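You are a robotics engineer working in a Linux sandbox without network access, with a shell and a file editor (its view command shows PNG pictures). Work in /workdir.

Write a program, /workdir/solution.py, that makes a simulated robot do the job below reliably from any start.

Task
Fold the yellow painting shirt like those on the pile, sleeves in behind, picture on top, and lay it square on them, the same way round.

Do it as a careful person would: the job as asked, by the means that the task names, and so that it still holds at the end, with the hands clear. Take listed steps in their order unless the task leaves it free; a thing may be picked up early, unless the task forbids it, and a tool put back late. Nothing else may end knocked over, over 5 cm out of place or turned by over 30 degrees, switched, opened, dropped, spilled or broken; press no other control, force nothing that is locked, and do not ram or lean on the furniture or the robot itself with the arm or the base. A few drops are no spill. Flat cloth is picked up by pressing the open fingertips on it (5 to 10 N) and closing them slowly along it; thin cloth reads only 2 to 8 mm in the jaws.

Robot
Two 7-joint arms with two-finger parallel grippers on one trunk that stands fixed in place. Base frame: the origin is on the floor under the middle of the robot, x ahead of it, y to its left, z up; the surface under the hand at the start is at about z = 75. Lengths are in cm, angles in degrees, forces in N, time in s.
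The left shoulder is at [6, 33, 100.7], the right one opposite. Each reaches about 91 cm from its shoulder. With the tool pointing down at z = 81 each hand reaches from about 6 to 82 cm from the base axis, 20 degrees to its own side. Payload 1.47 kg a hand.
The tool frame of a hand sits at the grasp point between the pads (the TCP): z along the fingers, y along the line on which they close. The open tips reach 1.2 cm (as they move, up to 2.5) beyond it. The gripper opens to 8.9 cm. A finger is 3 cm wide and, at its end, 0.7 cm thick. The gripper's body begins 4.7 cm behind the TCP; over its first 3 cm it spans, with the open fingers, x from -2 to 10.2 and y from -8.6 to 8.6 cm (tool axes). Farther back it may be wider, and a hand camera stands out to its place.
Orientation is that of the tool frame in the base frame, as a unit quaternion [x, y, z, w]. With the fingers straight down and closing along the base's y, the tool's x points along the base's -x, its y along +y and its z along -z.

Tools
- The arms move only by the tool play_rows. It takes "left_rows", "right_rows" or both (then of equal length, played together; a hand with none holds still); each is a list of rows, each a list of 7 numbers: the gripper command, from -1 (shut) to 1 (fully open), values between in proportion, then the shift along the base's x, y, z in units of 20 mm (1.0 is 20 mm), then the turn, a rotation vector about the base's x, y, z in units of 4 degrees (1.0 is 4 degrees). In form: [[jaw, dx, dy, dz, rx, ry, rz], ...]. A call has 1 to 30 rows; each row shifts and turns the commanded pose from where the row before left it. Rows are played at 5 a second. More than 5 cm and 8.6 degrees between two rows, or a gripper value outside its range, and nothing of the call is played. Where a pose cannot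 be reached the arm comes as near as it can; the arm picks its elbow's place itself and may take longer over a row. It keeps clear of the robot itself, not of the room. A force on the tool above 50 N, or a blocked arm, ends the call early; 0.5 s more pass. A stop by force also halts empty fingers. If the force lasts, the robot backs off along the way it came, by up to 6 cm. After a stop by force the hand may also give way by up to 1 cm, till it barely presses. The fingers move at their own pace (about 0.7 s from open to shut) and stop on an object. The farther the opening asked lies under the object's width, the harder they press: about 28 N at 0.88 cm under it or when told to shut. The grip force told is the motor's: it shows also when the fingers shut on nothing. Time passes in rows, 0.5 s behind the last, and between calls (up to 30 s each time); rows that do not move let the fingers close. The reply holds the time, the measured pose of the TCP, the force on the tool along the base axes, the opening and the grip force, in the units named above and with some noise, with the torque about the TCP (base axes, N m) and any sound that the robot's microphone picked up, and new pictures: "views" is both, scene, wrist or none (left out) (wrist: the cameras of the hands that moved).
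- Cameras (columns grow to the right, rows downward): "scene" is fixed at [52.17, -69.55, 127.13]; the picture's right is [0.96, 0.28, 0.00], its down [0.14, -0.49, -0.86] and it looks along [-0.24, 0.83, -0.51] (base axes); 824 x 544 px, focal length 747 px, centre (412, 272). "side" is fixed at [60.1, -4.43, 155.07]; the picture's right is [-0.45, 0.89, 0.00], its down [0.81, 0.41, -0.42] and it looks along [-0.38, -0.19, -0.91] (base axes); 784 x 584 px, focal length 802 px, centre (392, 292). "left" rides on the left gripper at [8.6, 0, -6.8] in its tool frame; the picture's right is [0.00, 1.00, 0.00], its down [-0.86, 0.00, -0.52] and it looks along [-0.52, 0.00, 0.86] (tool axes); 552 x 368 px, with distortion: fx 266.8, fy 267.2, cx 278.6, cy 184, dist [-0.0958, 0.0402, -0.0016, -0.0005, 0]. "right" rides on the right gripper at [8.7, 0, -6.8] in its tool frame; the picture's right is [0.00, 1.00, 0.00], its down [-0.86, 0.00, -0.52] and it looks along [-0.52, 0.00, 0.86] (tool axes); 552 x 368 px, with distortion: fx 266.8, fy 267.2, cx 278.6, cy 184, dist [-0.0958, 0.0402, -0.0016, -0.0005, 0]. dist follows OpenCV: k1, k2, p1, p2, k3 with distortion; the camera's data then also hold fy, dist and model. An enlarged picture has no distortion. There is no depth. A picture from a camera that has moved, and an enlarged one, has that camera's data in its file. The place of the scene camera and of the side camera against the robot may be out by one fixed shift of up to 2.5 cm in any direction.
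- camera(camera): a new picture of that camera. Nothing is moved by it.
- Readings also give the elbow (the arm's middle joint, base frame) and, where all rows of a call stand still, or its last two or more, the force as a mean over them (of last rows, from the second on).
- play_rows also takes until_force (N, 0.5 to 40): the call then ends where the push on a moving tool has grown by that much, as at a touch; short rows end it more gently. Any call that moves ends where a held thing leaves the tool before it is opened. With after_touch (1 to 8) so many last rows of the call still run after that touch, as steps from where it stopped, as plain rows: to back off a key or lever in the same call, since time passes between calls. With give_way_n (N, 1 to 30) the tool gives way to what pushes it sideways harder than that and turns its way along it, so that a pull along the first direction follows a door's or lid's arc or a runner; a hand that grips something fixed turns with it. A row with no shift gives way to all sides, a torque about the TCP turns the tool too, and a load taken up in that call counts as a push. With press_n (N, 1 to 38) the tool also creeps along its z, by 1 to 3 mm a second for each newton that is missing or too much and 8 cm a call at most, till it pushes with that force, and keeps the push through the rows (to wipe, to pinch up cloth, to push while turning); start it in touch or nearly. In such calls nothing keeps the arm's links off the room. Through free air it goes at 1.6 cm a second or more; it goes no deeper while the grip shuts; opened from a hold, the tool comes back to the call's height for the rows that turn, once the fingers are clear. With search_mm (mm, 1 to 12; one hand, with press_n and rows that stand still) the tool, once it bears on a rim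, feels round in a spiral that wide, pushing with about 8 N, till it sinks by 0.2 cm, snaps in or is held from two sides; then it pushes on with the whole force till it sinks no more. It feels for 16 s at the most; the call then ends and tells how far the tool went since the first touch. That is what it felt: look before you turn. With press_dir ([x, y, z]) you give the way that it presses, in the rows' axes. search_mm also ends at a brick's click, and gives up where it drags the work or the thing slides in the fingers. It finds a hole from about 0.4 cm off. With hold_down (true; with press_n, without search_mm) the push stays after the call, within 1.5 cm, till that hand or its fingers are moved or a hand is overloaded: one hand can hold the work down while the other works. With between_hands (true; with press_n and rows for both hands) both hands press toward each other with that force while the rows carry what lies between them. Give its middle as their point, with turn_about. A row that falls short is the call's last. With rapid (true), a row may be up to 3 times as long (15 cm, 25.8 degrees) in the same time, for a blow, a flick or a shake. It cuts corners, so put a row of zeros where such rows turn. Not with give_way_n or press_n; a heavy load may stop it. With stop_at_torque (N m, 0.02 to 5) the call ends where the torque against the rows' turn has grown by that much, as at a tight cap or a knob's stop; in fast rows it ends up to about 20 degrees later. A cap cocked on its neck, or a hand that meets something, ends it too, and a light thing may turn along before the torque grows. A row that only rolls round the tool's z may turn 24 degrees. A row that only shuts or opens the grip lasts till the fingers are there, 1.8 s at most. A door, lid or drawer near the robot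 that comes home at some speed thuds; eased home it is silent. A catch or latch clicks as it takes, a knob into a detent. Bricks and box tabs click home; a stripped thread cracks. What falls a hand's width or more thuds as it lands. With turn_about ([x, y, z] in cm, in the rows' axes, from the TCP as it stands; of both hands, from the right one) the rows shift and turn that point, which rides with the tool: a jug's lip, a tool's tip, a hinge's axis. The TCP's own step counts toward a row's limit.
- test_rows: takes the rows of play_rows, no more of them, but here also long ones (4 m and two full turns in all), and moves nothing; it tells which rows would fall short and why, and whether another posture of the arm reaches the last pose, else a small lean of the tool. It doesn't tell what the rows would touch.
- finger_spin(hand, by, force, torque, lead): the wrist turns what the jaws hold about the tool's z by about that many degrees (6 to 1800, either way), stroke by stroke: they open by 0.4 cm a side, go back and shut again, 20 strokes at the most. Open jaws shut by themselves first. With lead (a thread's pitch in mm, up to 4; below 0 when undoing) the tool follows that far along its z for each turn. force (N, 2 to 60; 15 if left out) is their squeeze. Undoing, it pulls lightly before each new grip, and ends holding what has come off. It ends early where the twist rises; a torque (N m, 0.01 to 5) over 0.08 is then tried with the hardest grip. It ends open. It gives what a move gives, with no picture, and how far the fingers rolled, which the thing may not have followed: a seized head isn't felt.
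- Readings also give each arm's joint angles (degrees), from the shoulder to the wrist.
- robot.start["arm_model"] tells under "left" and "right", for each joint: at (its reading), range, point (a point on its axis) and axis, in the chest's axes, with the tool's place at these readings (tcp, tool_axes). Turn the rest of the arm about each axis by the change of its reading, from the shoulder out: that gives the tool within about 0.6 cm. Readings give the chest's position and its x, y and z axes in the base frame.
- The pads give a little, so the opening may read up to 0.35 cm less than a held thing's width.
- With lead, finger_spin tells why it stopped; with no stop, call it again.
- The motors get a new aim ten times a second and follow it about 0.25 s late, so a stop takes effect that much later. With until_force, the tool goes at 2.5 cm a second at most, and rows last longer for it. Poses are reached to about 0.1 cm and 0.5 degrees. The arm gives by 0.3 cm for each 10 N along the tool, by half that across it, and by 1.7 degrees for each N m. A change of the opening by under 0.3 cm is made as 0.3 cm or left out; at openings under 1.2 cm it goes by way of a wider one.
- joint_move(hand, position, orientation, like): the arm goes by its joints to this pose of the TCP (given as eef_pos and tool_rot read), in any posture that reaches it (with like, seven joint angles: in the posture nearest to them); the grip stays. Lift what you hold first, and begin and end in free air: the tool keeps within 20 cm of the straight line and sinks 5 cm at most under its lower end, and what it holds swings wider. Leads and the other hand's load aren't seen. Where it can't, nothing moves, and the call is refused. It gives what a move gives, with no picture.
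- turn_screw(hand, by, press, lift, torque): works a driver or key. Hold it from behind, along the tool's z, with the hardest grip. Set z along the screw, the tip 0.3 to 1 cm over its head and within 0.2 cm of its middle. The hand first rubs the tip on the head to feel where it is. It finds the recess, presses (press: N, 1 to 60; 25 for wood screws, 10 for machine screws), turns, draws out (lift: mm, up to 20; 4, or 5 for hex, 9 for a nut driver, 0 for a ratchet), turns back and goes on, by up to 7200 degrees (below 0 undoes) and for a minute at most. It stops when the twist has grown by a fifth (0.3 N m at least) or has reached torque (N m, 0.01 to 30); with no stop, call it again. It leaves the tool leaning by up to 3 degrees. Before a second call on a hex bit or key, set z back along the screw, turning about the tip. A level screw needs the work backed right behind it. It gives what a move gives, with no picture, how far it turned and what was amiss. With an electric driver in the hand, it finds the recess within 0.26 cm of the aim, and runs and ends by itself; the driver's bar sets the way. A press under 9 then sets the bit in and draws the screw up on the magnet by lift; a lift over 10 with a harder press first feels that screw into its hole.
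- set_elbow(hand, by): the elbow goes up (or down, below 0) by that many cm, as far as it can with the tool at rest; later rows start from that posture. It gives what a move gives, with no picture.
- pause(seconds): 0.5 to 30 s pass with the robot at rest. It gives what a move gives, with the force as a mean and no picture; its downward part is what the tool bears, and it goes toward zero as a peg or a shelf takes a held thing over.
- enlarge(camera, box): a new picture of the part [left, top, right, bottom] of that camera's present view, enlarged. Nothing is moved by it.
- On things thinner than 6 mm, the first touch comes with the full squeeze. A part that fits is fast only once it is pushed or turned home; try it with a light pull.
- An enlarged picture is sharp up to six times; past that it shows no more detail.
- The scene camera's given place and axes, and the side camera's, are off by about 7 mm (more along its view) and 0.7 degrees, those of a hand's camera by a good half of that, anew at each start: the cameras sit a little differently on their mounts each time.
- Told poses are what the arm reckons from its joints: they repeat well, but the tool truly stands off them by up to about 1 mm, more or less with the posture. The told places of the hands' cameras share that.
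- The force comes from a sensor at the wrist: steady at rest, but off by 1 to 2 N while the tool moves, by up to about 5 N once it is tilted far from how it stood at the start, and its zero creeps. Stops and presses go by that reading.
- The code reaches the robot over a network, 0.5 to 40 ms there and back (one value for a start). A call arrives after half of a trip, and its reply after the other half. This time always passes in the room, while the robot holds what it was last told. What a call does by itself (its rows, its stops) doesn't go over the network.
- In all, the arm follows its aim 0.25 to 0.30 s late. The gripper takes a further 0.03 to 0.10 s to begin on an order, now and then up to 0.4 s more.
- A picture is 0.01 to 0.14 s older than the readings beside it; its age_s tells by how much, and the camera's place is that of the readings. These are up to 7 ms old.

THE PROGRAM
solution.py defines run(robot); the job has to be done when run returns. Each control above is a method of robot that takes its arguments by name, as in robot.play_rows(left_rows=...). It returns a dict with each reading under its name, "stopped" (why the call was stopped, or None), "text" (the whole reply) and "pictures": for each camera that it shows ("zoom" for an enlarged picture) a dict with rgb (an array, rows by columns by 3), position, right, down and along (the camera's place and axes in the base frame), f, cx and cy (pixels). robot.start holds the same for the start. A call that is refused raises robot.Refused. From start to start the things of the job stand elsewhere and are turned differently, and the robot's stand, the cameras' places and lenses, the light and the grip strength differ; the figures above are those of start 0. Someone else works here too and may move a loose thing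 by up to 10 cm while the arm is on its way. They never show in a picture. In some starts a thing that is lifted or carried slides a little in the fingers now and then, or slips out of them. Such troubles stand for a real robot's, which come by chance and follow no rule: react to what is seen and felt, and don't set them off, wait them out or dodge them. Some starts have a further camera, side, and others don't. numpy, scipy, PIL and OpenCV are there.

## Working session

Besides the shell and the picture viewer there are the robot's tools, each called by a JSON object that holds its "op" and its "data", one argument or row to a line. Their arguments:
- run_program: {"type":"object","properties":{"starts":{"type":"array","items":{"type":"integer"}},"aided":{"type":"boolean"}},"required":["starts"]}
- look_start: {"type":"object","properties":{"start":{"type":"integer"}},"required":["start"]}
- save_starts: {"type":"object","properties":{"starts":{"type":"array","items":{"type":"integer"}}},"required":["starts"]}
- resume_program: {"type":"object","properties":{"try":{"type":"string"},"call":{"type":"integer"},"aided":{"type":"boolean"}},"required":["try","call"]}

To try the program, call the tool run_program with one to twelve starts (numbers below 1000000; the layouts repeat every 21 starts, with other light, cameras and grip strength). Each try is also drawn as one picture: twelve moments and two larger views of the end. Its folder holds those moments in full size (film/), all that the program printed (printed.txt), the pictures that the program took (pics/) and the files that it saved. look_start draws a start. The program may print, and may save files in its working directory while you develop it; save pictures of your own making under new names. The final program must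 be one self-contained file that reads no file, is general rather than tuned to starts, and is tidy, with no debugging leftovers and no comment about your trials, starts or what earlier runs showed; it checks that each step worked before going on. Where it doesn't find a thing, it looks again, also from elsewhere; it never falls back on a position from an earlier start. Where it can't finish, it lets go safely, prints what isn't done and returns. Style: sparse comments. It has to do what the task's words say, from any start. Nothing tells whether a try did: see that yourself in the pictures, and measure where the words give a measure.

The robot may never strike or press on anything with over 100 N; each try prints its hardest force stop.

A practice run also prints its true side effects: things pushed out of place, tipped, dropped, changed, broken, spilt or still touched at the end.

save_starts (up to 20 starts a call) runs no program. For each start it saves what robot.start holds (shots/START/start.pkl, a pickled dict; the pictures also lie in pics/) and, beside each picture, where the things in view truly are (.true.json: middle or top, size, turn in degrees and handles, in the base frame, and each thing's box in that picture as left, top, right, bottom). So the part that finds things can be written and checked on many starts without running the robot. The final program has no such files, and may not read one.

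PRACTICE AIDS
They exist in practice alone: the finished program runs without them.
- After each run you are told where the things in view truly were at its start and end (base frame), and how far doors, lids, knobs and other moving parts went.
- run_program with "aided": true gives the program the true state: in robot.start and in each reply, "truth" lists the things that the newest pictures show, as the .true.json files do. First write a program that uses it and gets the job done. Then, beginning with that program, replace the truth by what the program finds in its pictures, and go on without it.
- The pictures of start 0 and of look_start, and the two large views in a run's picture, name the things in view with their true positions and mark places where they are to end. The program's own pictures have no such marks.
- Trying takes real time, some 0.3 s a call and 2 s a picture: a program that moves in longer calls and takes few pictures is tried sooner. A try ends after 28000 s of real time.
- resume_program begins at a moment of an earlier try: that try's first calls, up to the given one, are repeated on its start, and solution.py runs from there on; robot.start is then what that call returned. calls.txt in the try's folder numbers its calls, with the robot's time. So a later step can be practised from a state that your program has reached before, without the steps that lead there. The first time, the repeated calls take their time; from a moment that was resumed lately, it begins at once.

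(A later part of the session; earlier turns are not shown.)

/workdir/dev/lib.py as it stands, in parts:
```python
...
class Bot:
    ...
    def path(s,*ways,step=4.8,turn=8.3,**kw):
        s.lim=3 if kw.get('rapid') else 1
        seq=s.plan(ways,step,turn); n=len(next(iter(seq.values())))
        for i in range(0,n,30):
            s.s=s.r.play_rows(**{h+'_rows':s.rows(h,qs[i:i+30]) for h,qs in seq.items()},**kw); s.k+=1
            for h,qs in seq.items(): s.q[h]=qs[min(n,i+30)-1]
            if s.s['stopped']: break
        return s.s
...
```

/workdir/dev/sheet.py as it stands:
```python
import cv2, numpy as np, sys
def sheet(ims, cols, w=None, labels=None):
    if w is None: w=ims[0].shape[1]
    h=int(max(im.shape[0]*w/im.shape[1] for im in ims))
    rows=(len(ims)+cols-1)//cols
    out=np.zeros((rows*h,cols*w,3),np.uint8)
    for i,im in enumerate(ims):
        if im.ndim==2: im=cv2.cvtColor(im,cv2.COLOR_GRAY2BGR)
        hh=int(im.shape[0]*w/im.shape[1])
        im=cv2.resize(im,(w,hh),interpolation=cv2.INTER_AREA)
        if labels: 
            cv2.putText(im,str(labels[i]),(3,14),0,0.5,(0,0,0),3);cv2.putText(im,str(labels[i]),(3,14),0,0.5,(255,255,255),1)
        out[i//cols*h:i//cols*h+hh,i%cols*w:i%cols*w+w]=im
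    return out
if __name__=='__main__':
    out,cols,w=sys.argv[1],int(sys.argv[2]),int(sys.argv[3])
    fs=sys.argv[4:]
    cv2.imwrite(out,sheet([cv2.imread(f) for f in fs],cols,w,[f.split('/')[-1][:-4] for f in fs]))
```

View /workdir/pics/a.png

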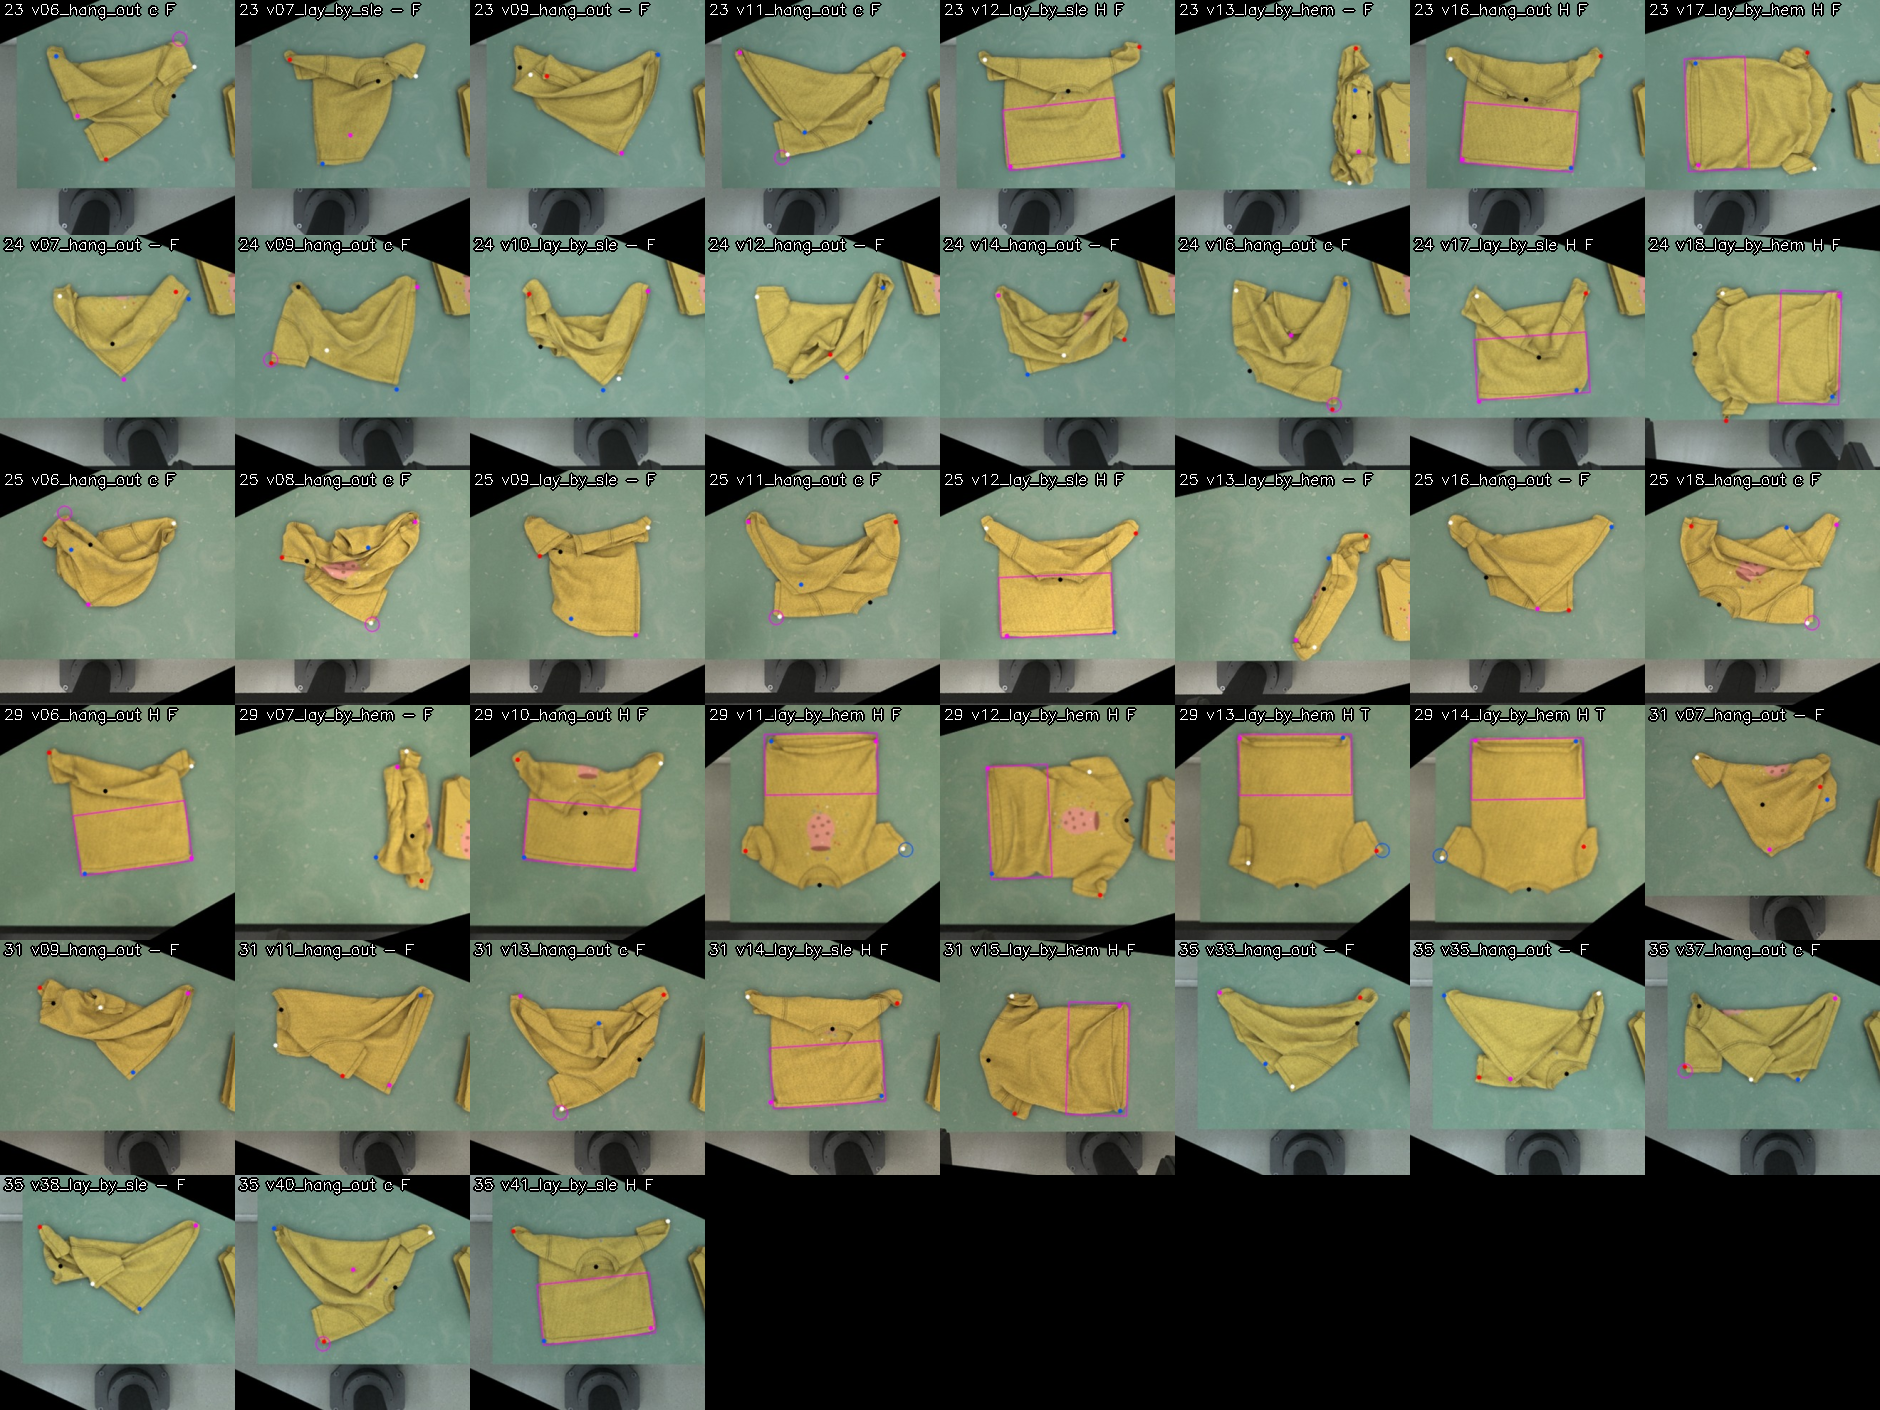

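```bash
cd /workdir; for x in 23:v13 25:v13 29:v07; do s=${x%:*}; v=${x#*:}; grep -B14 "^LOOK $v" runs/048_start$s/log.txt | grep -E "^#|^>> (lay|pinch)|LOOK" | sed -E 's/ R=[0-9]+//; s/ J\[[^]]*\]//g' | cut -c1-250; done
```

```text
>> lay_by_hem call 83 (F([ 40.6 -14. ],7,[0. 0.]),..,False)
>> pinch call 83 ((0.06,{left:{p:[42.1  0.3 75. ],az:-83.5,lean:[ 0. -0.]},right:{p:[ 45.2 -27.2  75. ],az:-83.5,lean:[ 0. -0.]}},{left:([42.1  0.3],[1.  0.1]),right:([ 45.2 -27.2],[1.  0.1])}))
#84 fly t=183.2(+3.4,8r) |l [39.8 -0.  84.5] e=0.0 F[ 0.3  0.2 -0.1] w=4.8 |r [ 42.8 -27.3  84.6] e=0.2 F[-0.1 -0.1 -0.1] w=4.76 
#85 pinch t=184.3(+1.1,3r) |l [39.8 -0.1 78.1] e=0.1 F[ 0.2  0.1 -0.1] w=4.8 |r [ 42.8 -27.4  77.9] e=0.1 F[-0.1  0.1  0.1] w=4.76 
#86 pinch t=186.5(+2.2,8r) |l [42.1  0.  77.7] e=0.5 F[-1.1 -0.5  7. ] w=0.28 |r [ 45.2 -27.1  77.7] e=0.3 F[-1.4  0.   6.8] w=0.28 
>> lay call 86 ([54.2 -0.6],90,34,26.6,42.0)
#87 haul t=190.7(+4.2,19r) |l [ 39.8 -33.3 121.5] e=4.0 F[-0.1 -0.2 -0.2] w=0.28 |r [ 65.9 -38.9 122.7] e=1.6 F[-0.2  0.2 -0.2] w=0.28 
#88 haul t=192.0(+1.3,17r) |l [ 40.2 -32.8 119.3] e=52.2 F[ 0.3 -0.1 -0.1] w=0.28 |r [ 66.6 -35.9 119.1] e=53.0 F[0.2 0.1 0. ] w=0.28 
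#89 release t=193.8(+1.8,6r) |l [ 40.  -29.4 128.7] e=0.1 F[ 0.9 -0.4 -0.3] w=2.6 |r [ 66.2 -32.7 128.4] e=0.1 F[ 0.5  0.1 -0.2] w=2.6 
#90 fly t=195.7(+1.9,6r) |r [ 38.  -44.9 111.5] e=0.1 F[ 0.2 -0.1 -0.2] w=2.6 
#91 _straighten t=199.3(+3.6,0r) |l [ 40.  -29.3 128.8] F[0.4 0.  0. ] w=2.6 |r [ 38.  -44.9 111.5] F[ 0.   0.1 -0.1] w=2.6 
#92 fly t=202.3(+3.0,12r) |l [ 37.9  45.  111.5] e=0.1 F[0.1 0.2 0.2] w=2.6 |r [ 48.9 -19.4 129.5] e=0.1 F[ 0.5 -0.2  0.3] w=8.84 
LOOK v13_lay_by_hem call 93 corners=[[37.5,-38.6,80.2],[74.5,-36.5,75.3],[72.8,-32.3,75.7],[37.3,-29.4,76.7]] top_z=83.4 own_corners=[[44.6,-36.2,81.0],[61.9,-35.1,82.1],[73.7,-35.4,75.1],[35.9,-33.6,75.1]] lies_open=0.25 neck=[54.4,-35.0,75.2]
>> lay_by_hem call 81 (F([ 36.  -12.2],2,[0. 0.]),..,False)
>> pinch call 81 ((0.10,{left:{p:[38.7  1.5 75. ],az:-87.6,lean:[ 0. -0.]},right:{p:[ 39.7 -25.6  75. ],az:-87.6,lean:[ 0. -0.]}},{left:([38.7  1.5],[1. 0.]),right:([ 39.7 -25.6],[1. 0.])}))
#82 fly t=185.3(+2.4,8r) |l [36.2  1.4 84.3] e=0.2 F[0.4 0.2 0.9] w=4.8 |r [ 37.4 -25.8  84.4] e=0.1 F[ 0.3  0.1 -0.1] w=4.8 
#83 pinch t=186.7(+1.4,3r) |l [36.4  1.5 78.1] e=0.1 F[0.5 0.3 0. ] w=4.8 |r [ 37.3 -25.8  78.1] e=0.0 F[0.  0.  0.1] w=4.8 
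#84 pinch t=188.8(+2.1,8r) |l [38.8  1.5 77.7] e=0.4 F[-1.4  0.5  7.4] w=0.45 |r [ 39.8 -25.6  77.7] e=0.4 F[-1.9  0.3  7.9] w=0.38 
>> lay call 84 ([50.  -5.9],90,34,26.6,42.0)
#85 haul t=193.0(+4.2,21r) |l [ 34.5 -26.  115.6] e=17.7 F[ 0.3 -0.2 -0.4] w=0.38 |r [ 58.6 -41.  116.5] e=9.4 F[ 0.   0.2 -0.1] w=0.35 
#86 haul t=194.2(+1.2,17r) |l [ 34.6 -26.7 115.5] e=42.6 F[ 0.3 -0.3  0. ] w=0.38 |r [ 59.6 -40.6 116.7] e=50.9 F[-0.3  0.3 -0.5] w=0.35 
#87 release t=196.0(+1.8,6r) |l [ 34.6 -23.1 125. ] e=0.0 F[-0.2 -0.2  0.1] w=2.56 |r [ 59.1 -37.4 126.2] e=0.0 F[ 0.6  0.1 -0.3] w=2.59 
#88 fly t=197.6(+1.6,4r) |r [ 38.  -45.  111.5] e=0.0 F[-0.1  0.2  0.2] w=2.59 
#89 _straighten t=201.2(+3.6,0r) |l [ 34.6 -23.1 125. ] F[ 0.1 -0.1  0.2] w=2.56 |r [ 38.  -45.  111.5] F[-0.1  0.   0.1] w=2.59 
#90 fly t=204.8(+3.6,11r) |l [ 38.   44.9 111.5] e=0.1 F[-0.1 -0.1 -0.1] w=2.56 
#91 _straighten t=205.9(+1.1,0r) |l [ 38.   45.  111.5] F[0.2 0.  0. ] w=2.56 |r [ 38.  -45.  111.5] F[0.2 0.3 0.1] w=2.59 
#92 fly t=208.3(+2.4,5r) |l [ 38.   45.  111.4] e=0.0 F[ 0.1  0.2 -0.2] w=2.56 |r [ 44.6 -24.3 129.3] e=0.2 F[0.2 0.3 0.1] w=8.9 
LOOK v13_lay_by_hem call 93 corners=[[31.9,-30.8,75.9],[63.3,-44.8,75.2],[64.3,-37.6,75.7],[34.3,-22.9,77.5]] top_z=82.0 own_corners=[[35.1,-23.9,79.3],[58.3,-33.1,80.3],[64.5,-43.6,75.7],[33.3,-29.2,75.1]] lies_open=0.21 neck=[49.5,-31.8,75.2]
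#34 fly t=68.6(+2.9,8r) |l [ 38.1  45.  111.5] e=0.2 F[-0.3 -0.5  0.3] w=2.56 |r [ 43.7 -12.  129.5] e=0.0 F[-0.8  0.8  0. ] w=8.88 
LOOK v06_hang_out call 35 corners=[[33.8,0.7,75.9],[38.6,-30.1,75.2],[68.7,-28.0,75.6],[68.5,10.3,75.2]] top_z=79.3 own_corners=[[38.6,-30.1,75.2],[34.2,-0.1,75.2],[68.1,9.9,76.4],[64.3,-30.1,75.4]] lies_open=0.67 neck=[57.2,-6.0,75.2]
>> lay_by_hem call 35 (F([ 35.6 -14.8],8,[0. 0.]),..,False)
>> pinch call 35 ((0.27,{left:{p:[37.3 -1.5 75. ],az:-82.1,lean:[ 0. -0.]},right:{p:[ 40.4 -27.3  75. ],az:-82.1,lean:[ 0. -0.]}},{left:([37.3 -1.5],[1.  0.1]),right:([ 40.4 -27.3],[1.  0.1])}))
#36 fly t=71.8(+3.2,8r) |l [34.9 -1.8 84.5] e=0.1 F[-0.2 -0.2  0.3] w=4.84 |r [ 38.1 -27.5  84.6] e=0.2 F[-0.2  0.1  0.1] w=4.8 
#37 pinch t=73.7(+1.9,3r) |l [34.9 -1.8 78. ] e=0.0 F[-0.2 -0.5  0.5] w=4.84 |r [ 38.1 -27.6  78. ] e=0.1 F[0.1 0.2 0. ] w=4.8 
#38 pinch t=75.8(+2.1,8r) |l [37.2 -1.6 77.7] e=0.3 F[-1.8 -1.   7.2] w=0.36 |r [ 40.5 -27.2  77.8] e=0.2 F[-1.7  0.1  7.6] w=0.32 
>> lay call 38 ([48.  -4.2],90,34,26.6,42.0)
#39 haul t=80.3(+4.5,19r) |l [ 34.2 -40.1 123.1] e=0.4 F[-0.1  1.7 -0.6] w=0.36 |r [ 60.6 -42.9 123.9] e=0.4 F[-0.9  0.9 -0.2] w=0.32 
#40 haul t=82.1(+1.8,17r) |l [ 34.4 -36.8 118.4] e=51.8 F[ 0.3  1.1 -0.9] w=0.36 |r [ 61.2 -38.  117.3] e=50.7 F[-0.6  0.1 -0.3] w=0.32 
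#41 release t=83.8(+1.7,6r) |l [ 34.3 -33.4 127.8] e=0.1 F[-0.2  0.7 -0.6] w=2.64 |r [ 60.7 -34.7 126.8] e=0.1 F[-0.2  0.8 -0.5] w=2.64 
#42 fly t=86.8(+3.0,12r) |l [ 37.9  45.  111.5] e=0.1 F[ 0.2 -0.6  0.7] w=2.64 |r [ 42.6 -22.7 129.5] e=0.0 F[-0.3  0.5 -0.3] w=8.88 
LOOK v07_lay_by_hem call 43 corners=[[35.2,-29.1,75.7],[29.1,-41.6,76.4],[68.9,-36.9,75.8],[67.9,-34.0,76.6]] top_z=82.1 own_corners=[[63.7,-33.8,77.0],[38.3,-27.8,75.5],[31.5,-40.6,75.1],[68.0,-36.5,75.1]] lies_open=0.28 neck=[44.3,-38.1,75.2]
```

```bash
cd /workdir; grep -E "^#(86|87|88) " runs/048_start23/log.txt | cut -c1-260;  grep -E "^#(84|85|86) " runs/048_start25/log.txt | cut -c1-260; grep -E "^#(38|39|40) " runs/048_start29/log.txt | cut -c1-260; sed -n 85,89p runs/048_start23/calls.txt | cut -c1-300; echo; for d in runs/048* runs/022*; do grep -HE "^#.* e=([3-9]|[1-9][0-9])\.[0-9]" $d/log.txt | grep -vE "feel_height|STOP" | sed -E 's/runs.//; s/.log.txt//; s/ R=[0-9]+//; s/ F\[[^]]*\]//g; s/ w=[0-9.]+//g' | cut -c1-200; done
```

```text
#86 pinch t=186.5(+2.2,8r) R=660 |l [42.1  0.  77.7] e=0.5 F[-1.1 -0.5  7. ] w=0.28 J[7,26,35,124,-25,37,-24] |r [ 45.2 -27.1  77.7] e=0.3 F[-1.4  0.   6.8] w=0.28 J[-89,-49,99,139,66,54,47] 
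#87 haul t=190.7(+4.2,19r) R=683 |l [ 39.8 -33.3 121.5] e=4.0 F[-0.1 -0.2 -0.2] w=0.28 J[40,32,36,56,-15,53,62] |r [ 65.9 -38.9 122.7] e=1.6 F[-0.2  0.2 -0.2] w=0.28 J[-159,-29,117,53,51,99,-18] 
#88 haul t=192.0(+1.3,17r) R=688 |l [ 40.2 -32.8 119.3] e=52.2 F[ 0.3 -0.1 -0.1] w=0.28 J[40,34,35,55,-13,56,67] |r [ 66.6 -35.9 119.1] e=53.0 F[0.2 0.1 0. ] w=0.28 J[-161,-29,128,54,45,98,-18] 
#84 pinch t=188.8(+2.1,8r) R=668 |l [38.8  1.5 77.7] e=0.4 F[-1.4  0.5  7.4] w=0.45 J[-80,-29,124,130,39,39,-71] |r [ 39.8 -25.6  77.7] e=0.4 F[-1.9  0.3  7.9] w=0.38 J[-74,-56,92,148,72,60,50] 
#85 haul t=193.0(+4.2,21r) R=691 |l [ 34.5 -26.  115.6] e=17.7 F[ 0.3 -0.2 -0.4] w=0.38 J[-84,-39,112,55,48,89,17] |r [ 58.6 -41.  116.5] e=9.4 F[ 0.   0.2 -0.1] w=0.35 J[-157,-31,114,57,40,113,0] 
#86 haul t=194.2(+1.2,17r) R=696 |l [ 34.6 -26.7 115.5] e=42.6 F[ 0.3 -0.3  0. ] w=0.38 J[-84,-40,112,55,50,88,18] |r [ 59.6 -40.6 116.7] e=50.9 F[-0.3  0.3 -0.5] w=0.35 J[-159,-23,127,62,32,104,-3] 
#38 pinch t=75.8(+2.1,8r) R=237 |l [37.2 -1.6 77.7] e=0.3 F[-1.8 -1.   7.2] w=0.36 J[22,20,26,129,-15,34,-23] |r [ 40.5 -27.2  77.8] e=0.2 F[-1.7  0.1  7.6] w=0.32 J[10,0,-1,154,1,25,91] 
#39 haul t=80.3(+4.5,19r) R=259 |l [ 34.2 -40.1 123.1] e=0.4 F[-0.1  1.7 -0.6] w=0.36 J[52,34,26,56,-12,38,73] |r [ 60.6 -42.9 123.9] e=0.4 F[-0.9  0.9 -0.2] w=0.32 J[-8,16,-15,57,24,98,-17] 
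#40 haul t=82.1(+1.8,17r) R=267 |l [ 34.4 -36.8 118.4] e=51.8 F[ 0.3  1.1 -0.9] w=0.36 J[51,33,26,56,-10,52,71] |r [ 61.2 -38.  117.3] e=50.7 F[-0.6  0.1 -0.3] w=0.32 J[-14,23,0,55,18,104,-10] 
85 184.3 s play_rows
86 186.5 s play_rows
87 190.7 s play_rows
88 192.0 s play_rows
89 193.8 s play_rows

048_start21:#140 fly t=294.6(+0.7,15r) |l [53.5 -8.  86.5] e=60.6 J[175,-74,-93,79,-74,91,51] |r [ 38.  -44.8 113.9] e=2.5 J[7,-27,-20,112,-9,93,9] 
048_start23:#87 haul t=190.7(+4.2,19r) |l [ 39.8 -33.3 121.5] e=4.0 J[40,32,36,56,-15,53,62] |r [ 65.9 -38.9 122.7] e=1.6 J[-159,-29,117,53,51,99,-18] 
048_start23:#88 haul t=192.0(+1.3,17r) |l [ 40.2 -32.8 119.3] e=52.2 J[40,34,35,55,-13,56,67] |r [ 66.6 -35.9 119.1] e=53.0 J[-161,-29,128,54,45,98,-18] 
048_start24:#229 fly t=488.1(+0.7,13r) |r [66.8 -7.2 89.4] e=52.4 J[-12,83,103,62,-89,105,5] 
048_start24:#231 fly t=493.0(+1.6,8r) |r [ 56.1 -21.1  98.1] e=21.7 J[-3,8,17,106,0,66,-18] 
048_start24:#234 fly t=499.6(+1.7,8r) |r [ 56.1 -20.9  98.1] e=21.6 J[-2,8,15,106,1,66,-19] 
048_start24:#238 fly t=507.7(+1.8,8r) |r [ 54.7 -20.5  97.1] e=17.1 J[-3,7,18,109,-2,65,6] 
048_start24:#239 fly t=508.5(+0.8,9r) |r [ 54.7 -20.7  98.5] e=32.2 J[-2,6,18,107,-2,68,7] 
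048_start24:#241 fly t=511.6(+1.7,8r) |r [ 55.6 -19.6  95.3] e=15.0 J[-2,9,17,109,-2,62,6] 
048_start24:#242 fly t=512.4(+0.8,10r) |r [ 55.5 -19.6  95.8] e=34.6 J[-2,9,17,108,-2,63,6] 
048_start24:#244 fly t=515.7(+1.8,8r) |r [ 55.6 -19.5  95.3] e=15.0 J[-3,9,19,109,-2,62,6] 
048_start24:#245 fly t=516.5(+0.8,10r) |r [ 55.5 -19.6  95.8] e=34.6 J[-3,9,19,108,-2,63,6] 
048_start24:#249 fly t=522.3(+1.0,14r) |r [ 45.5 -21.7 108. ] e=24.7 J[7,-20,10,120,-2,72,-50] 
048_start24:#251 fly t=526.2(+2.1,11r) |r [ 46.1 -18.4 100.9] e=22.0 J[10,-15,13,127,-6,62,-53] 
048_start24:#254 fly t=533.4(+2.8,11r) |r [ 46.1 -18.3 100.8] e=21.9 J[10,-14,13,127,-5,61,-53] 
048_start25:#85 haul t=193.0(+4.2,21r) |l [ 34.5 -26.  115.6] e=17.7 J[-84,-39,112,55,48,89,17] |r [ 58.6 -41.  116.5] e=9.4 J[-157,-31,114,57,40,113,0] 
048_start25:#86 haul t=194.2(+1.2,17r) |l [ 34.6 -26.7 115.5] e=42.6 J[-84,-40,112,55,50,88,18] |r [ 59.6 -40.6 116.7] e=50.9 J[-159,-23,127,62,32,104,-3] 
048_start25:#230 pat t=518.1(+0.8,8r) |r [ 36.1 -38.3  87.1] e=3.4 J[53,-50,-62,154,-46,65,16] 
048_start29:#40 haul t=82.1(+1.8,17r) |l [ 34.4 -36.8 118.4] e=51.8 J[51,33,26,56,-10,52,71] |r [ 61.2 -38.  117.3] e=50.7 J[-14,23,0,55,18,104,-10] 
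048_start29:#157 pat t=352.1(+0.8,8r) |r [ 40.1 -35.1  87.1] e=3.6 J[-114,41,112,147,-44,61,21] 
048_start41:#126 pat t=270.1(+0.7,8r) |r [ 41.2 -30.6  87. ] e=4.1 J[86,-59,-74,143,-58,76,17] 
022_start5:#46 haul t=99.2(+1.9,17r) |l [ 34.1 -34.7 121.8] e=55.4 J[71,28,-9,57,16,55,59] |r [ 60.9 -37.6 121.7] e=56.2 J[4,20,-27,54,30,104,-14] 
022_start5:#167 release t=370.2(+2.2,8r) |l [ 28.3 -36.4  83.4] e=10.6 J[78,57,-11,55,10,61,176] |r [ 32.3 -50.4  83.5] e=10.3 J[-34,-12,-2,153,6,46,32] 
```

```bash
cd /workdir; for d in runs/048*; do echo ${d##*start}; awk '/^>> transfer/{p=1; print} /^>> pat|^>> push|^!!/{p=0} p&&/^#.* (haul|release)/' $d/log.txt | grep -E "^>>|release|haul.*,1[5-9]r" | sed -E 's/ R=[0-9]+//; s/ F\[[^]]*\]//g; s/ t=[^ ]*//; s/call [0-9]+//' | cut -c1-190; done
```

```text
21
>> transfer  (F([38.2 -4.4],-180,[22.2 19.8]),F([ 34.8 -42.9],15,[22.5 18.6]),79.0)
#110 haul |l [ 28.1 -36.5  83.3] e=0.3 w=0.73 J[74,56,-4,57,4,59,175] |r [ 31.8 -51.6  83.2] e=0.1 w=0.65 J[32,-42,-71,154,-51,55,78] 
#111 release |l [ 22.4 -37.7  92.7] e=0.3 w=2.59 J[87,50,-18,55,15,66,175] |r [ 26.1 -53.   92.7] e=0.2 w=2.65 J[15,-58,-50,152,-42,77,68] 
22
>> transfer  (F([38.2  0.7],-173,[21.8 20.4]),F([ 37.6 -41.8],22,[21.9 18. ]),79.1)
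#94 haul |l [ 30.2 -35.9  83.4] e=0.2 w=0.69 J[80,58,-18,55,17,61,175] |r [ 36.1 -50.9  83.4] e=0.1 w=0.69 J[28,-18,-61,151,-25,41,56] 
#95 release |l [ 24.7 -37.8  92.8] e=0.2 w=2.55 J[93,52,-34,57,29,65,175] |r [ 30.7 -53.1  92.9] e=0.1 w=2.55 J[12,-40,-46,148,-30,66,55] 
>> transfer  (F([37.5  3.3],178,[22.7 20.2]),F([ 37.5 -41.8],22,[21.9 18. ]),79.1)
#233 haul |l [ 30.1 -36.   83.3] e=0.1 w=0.36 J[80,58,-18,55,17,61,176] |r [ 35.9 -50.9  83.3] e=0.1 w=0.75 J[0,-11,-32,152,-10,38,44] 
#234 release |l [ 24.6 -37.9  92.8] e=0.1 w=2.55 J[92,52,-34,55,29,66,176] |r [ 30.5 -53.1  92.9] e=0.1 w=2.61 J[-6,-33,-30,149,-19,61,45] 
23
24
>> transfer  (F([46.7 14.8],183,[21.5 19. ]),F([64.3 -5.7],60,[22.4 18.5]),79.2)
#226 haul |l [55.5 -6.4 83.5] e=0.2 w=0.52 J[-98,-71,100,78,70,84,157] |r [ 68.4 -13.8  83.5] e=0.1 w=0.44 J[-2,53,31,65,-19,73,55] 
#227 release |l [ 52.7 -11.5  93.1] e=0.1 w=2.55 J[-98,-66,97,66,65,94,167] |r [ 65.6 -18.9  93. ] e=0.1 w=2.6 J[-11,40,34,72,-16,80,51] 
25
>> transfer  (F([42.7 -3.9],-182,[22.2 20.3]),F([ 44.1 -35.3],10,[22.8 18.7]),79.1)
#224 haul |l [ 37.5 -28.6  83.3] e=0.1 w=0.26 J[63,54,-1,58,1,68,163] |r [ 40.4 -44.2  83.3] e=0.2 w=0.67 J[-33,-8,15,150,3,38,60] 
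#225 release |l [ 31.8 -29.7  92.8] e=0.1 w=2.56 J[68,48,-1,54,1,79,168] |r [ 34.7 -45.2  92.8] e=0.1 w=2.62 J[-35,-30,11,151,6,58,51] 
27
>> transfer  (F([44.   1.7],176,[21.5 19.8]),F([ 55.4 -31.3],29,[22.3 18.4]),79.2)
#194 release |l [ 42.1 -29.5  92.9] e=0.0 w=2.61 J[65,49,-10,54,8,68,176] |r [ 49.6 -43.2  93. ] e=0.1 w=2.55 J[9,-2,-22,125,-1,56,49] 
29
>> transfer  (F([38.6 -1.4],181,[22.5 20.4]),F([ 48.2 -32.1],9,[22.4 18.5]),79.2)
#151 haul |l [ 42.  -25.1  83.5] e=0.2 w=0.4 J[69,53,-19,62,16,68,150] |r [ 44.5 -40.8  83.4] e=0.1 w=0.76 J[-38,-2,27,143,2,38,68] 
#152 release |l [ 36.2 -26.1  92.9] e=0.3 w=2.56 J[74,44,-20,62,14,76,156] |r [ 38.8 -41.7  92.9] e=0.1 w=2.6 J[-39,-25,23,146,11,58,56] 
31
>> transfer  (F([44.8 10.8],-176,[23.2 19.8]),F([ 49.6 -24.9],-11,[22.  18.2]),79.0)
#163 haul |l [ 46.4 -16.6  83.3] e=0.2 w=0.68 J[-92,-58,120,78,50,71,104] |r [ 43.3 -31.5  83.2] e=0.1 w=0.85 J[-24,-6,26,147,4,37,100] 
#164 release |l [ 40.8 -15.4  92.9] e=0.1 w=2.6 J[-80,-46,112,86,43,78,108] |r [ 37.6 -30.3  92.8] e=0.1 w=2.6 J[-20,-30,23,150,13,59,95] 
33
>> transfer  (F([ 44.3 -11.8],172,[20.8 20.5]),F([ 50.7 -40.6],34,[22.4 18.4]),79.1)
#140 release |l [ 36.8 -39.2  92.5] e=0.1 w=2.6 J[87,60,-43,52,42,56,176] |r [ 46.1 -53.3  92.7] e=0.1 w=2.56 J[6,-2,-33,125,-1,56,30] 
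35
>> transfer  (F([45.6  3.4],177,[21.6 20.3]),F([ 60.1 -22.2],21,[22.6 18.5]),79.1)
37
>> transfer  (F([ 48.  -13.6],-179,[20.6 18.6]),F([48.8 -0.6],0,[20.6 18.6]),75.0)
#104 haul |l [44.   6.4 79.2] e=0.1 w=0.84 J[5,18,30,129,-15,36,136] |r [43.9 -7.9 79.2] e=0.2 w=0.8 J[60,14,-27,135,26,31,101] 
#105 release |l [38.2  6.4 88.8] e=0.1 w=2.6 J[5,-5,35,135,3,49,127] |r [38.1 -8.  88.8] e=0.1 w=2.64 J[67,-10,-32,142,2,42,124] 
>> transfer  (F([49.3 -0.2],4,[20.5 18.7]),F([ 64.2 -22.5],36,[22.  18.3]),79.2)
#119 haul |l [ 69.9  -8.4 101. ] e=0.1 w=0.52 J[19,47,28,53,-24,60,168] |r [ 78.3 -20.8 101.1] e=0.1 w=0.76 J[19,44,-22,55,26,67,52] 
#121 release |l [ 51.1 -22.5  92.7] e=0.2 w=2.56 J[54,48,-5,57,4,67,176] |r [ 59.8 -34.8  92.9] e=0.0 w=2.64 J[21,21,-30,98,18,70,40] 
41
>> transfer  (F([39.  13.5],-174,[21.4 19.4]),F([ 47.2 -24.2],32,[22.3 18.4]),79.2)
#121 release |l [ 34.1 -23.8  92.8] e=0.3 w=2.65 J[91,42,-42,74,28,75,172] |r [ 42.3 -36.6  92.8] e=0.1 w=2.59 J[6,-14,-15,137,3,62,48] 
>> transfer  (F([39.4 15.8],178,[21.8 19. ]),F([ 46.9 -24.3],31,[22.3 18.4]),79.2)
```

```bash
cd /workdir; cat > dev/folds.py <<'P'
import sys,glob,os; sys.path.insert(0,'/workdir/dev')
from sheet import *
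# folds.py run w start[:attempt]... : one row per folding attempt
run,w=sys.argv[1],int(sys.argv[2]); ims=[];L=[]; cols=int(os.environ.get('COLS',7))
for s in sys.argv[3:]:
    s,_,at=s.partition(':'); d=(glob.glob(f'/workdir/runs/{run}_start{s}')+glob.glob(f'/workdir/runs/{run}_start{s}_*'))[0]
    fs=[f for f in sorted(glob.glob(d+'/v*.jpg'),key=lambda f:int(os.path.basename(f)[1:].split('_')[0])) if 'zside' not in f]; n=0
    for i,f in enumerate(fs):
        if 'fold_in' in f and 'fold_in' not in fs[i-1]:
            n+=1
            if at and int(at)!=n: continue
            row=[fs[i-1]]
            for g in fs[i:]:
                b=os.path.basename(g).split('_',1)[1]
                if b.startswith(('fold_in','fold_hem','Ppat','Padjust')): row.append(g)
                elif not b.startswith(('P','push','transfer')): break
            row=row[:cols-1]+row[cols-1:][-1:]
            for g in row: ims.append(cv2.imread(g)); L.append(s+' '+os.path.basename(g)[:-4])
            while len(ims)%cols: ims.append(np.zeros((330,330,3),np.uint8)); L.append('')
cv2.imwrite('/workdir/pics/a.png',sheet(ims,cols,w,L))
P
python3 dev/folds.py 048 250 21:2 23 27:1 35 37:2; grep -B5 "TROUBLE pinch" runs/048_start23/log.txt | sed -E 's/ R=[0-9]+//' | cut -c1-250;  grep -B6 "TROUBLE fold_hem" runs/048_start37/log.txt | sed -E 's/ R=[0-9]+//' | cut -c1-250
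```

```text
>> fold_hem_over call 164 (F([79.1 -7.3],-179,[0. 0.]),..)
>> pinch call 164 ((84.7,{right:{p:[ 76.6 -12.6  75.5],az:-103.6,lean:[ 4.9 20.4]},left:{p:[76.6 -2.1 75.9],az:-73.6,lean:[ 10.2 -34.5]}},{right:([ 76.4 -13.3],[-1. -0.]),left:([76.3 -1.1],[-1. -0.])}))
#165 fly t=363.9(+3.2,10r) |l [78.3 -0.  84.7] e=0.1 F[ 0.3 -0.3 -0.5] w=4.88 J[1,66,36,56,0,40,-63] |r [ 78.5 -14.   84.7] e=0.1 F[-0.1  0.6 -0.4] w=4.8 J[3,58,12,55,11,56,107] 
#166 pinch t=365.2(+1.3,3r) |l [78.3 -0.  78.4] e=0.0 F[ 0.4  0.  -0.4] w=4.88 J[1,72,36,56,0,34,-67] |r [ 78.5 -14.   78.4] e=0.0 F[-0.1  0.4  0.4] w=4.8 J[4,63,12,56,12,50,105] 
#167 pinch t=367.4(+2.2,8r) |l [76.5 -1.4 77.9] e=0.9 F[0.7 0.7 3.9] w=0.08 J[0,69,36,64,0,29,-65] |r [ 76.6 -13.2  78.2] e=0.5 F[1.2 0.1 5.7] w=0.4 J[4,58,13,66,13,44,104] 
!! TROUBLE pinch the fingers did not catch the cloth
>> fold_hem_over call 255 (F([ 79.5 -13.5],-180,[0. 0.]),..)
>> pinch call 255 ((86.4,{right:{p:[ 76.1 -18.7  75.2],az:-104.8,lean:[2.  7.7]},left:{p:[77.1 -9.1 76. ],az:-59.8,lean:[ 21.6 -37.2]}},{right:([ 76. -19.],[-1. -0.]),left:([76.6 -8.1],[-1. -0.])}))
#256 fly t=571.3(+4.3,11r) |l [77.9 -6.5 84.8] e=0.2 F[-2.1  1.8  1.5] w=4.84 J[175,-83,-109,54,-58,37,-22] |r [ 78.  -19.6  84.6] e=0.1 F[0.6 0.4 0.2] w=4.8 J[11,55,-6,56,14,60,107] 
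#257 pinch t=572.6(+1.3,3r) |l [77.9 -6.5 78.4] e=0.1 F[-1.7  1.7  1.9] w=4.84 J[175,-99,-91,50,-82,42,-21] |r [ 78.  -19.5  78.3] e=0.1 F[0.7 0.5 1. ] w=4.84 J[12,60,-5,58,15,54,106] 
#258 pinch t=573.3(+0.7,8r) |l [77.9 -6.5 78.3] e=2.1 F[-1.9  1.7  2.1] w=4.84 J[175,-99,-91,50,-82,42,-21] |r [ 78.  -19.5  78.2] e=2.4 F[0.3 0.7 2.8] w=4.84 J[11,60,-5,58,15,54,106] 
#259 haul t=577.2(+3.9,16r) |l [41.1 -8.2 80.3] e=0.2 F[-2.1  1.8  1.4] w=0.0 J[145,-77,-103,133,-127,42,59] |r [ 42.  -19.5  80. ] e=0.3 F[ 0.6  0.7 -0.1] w=0.0 J[25,-2,-4,155,18,17,109] 
!! TROUBLE fold_hem_over the cloth slipped from the fingers
```

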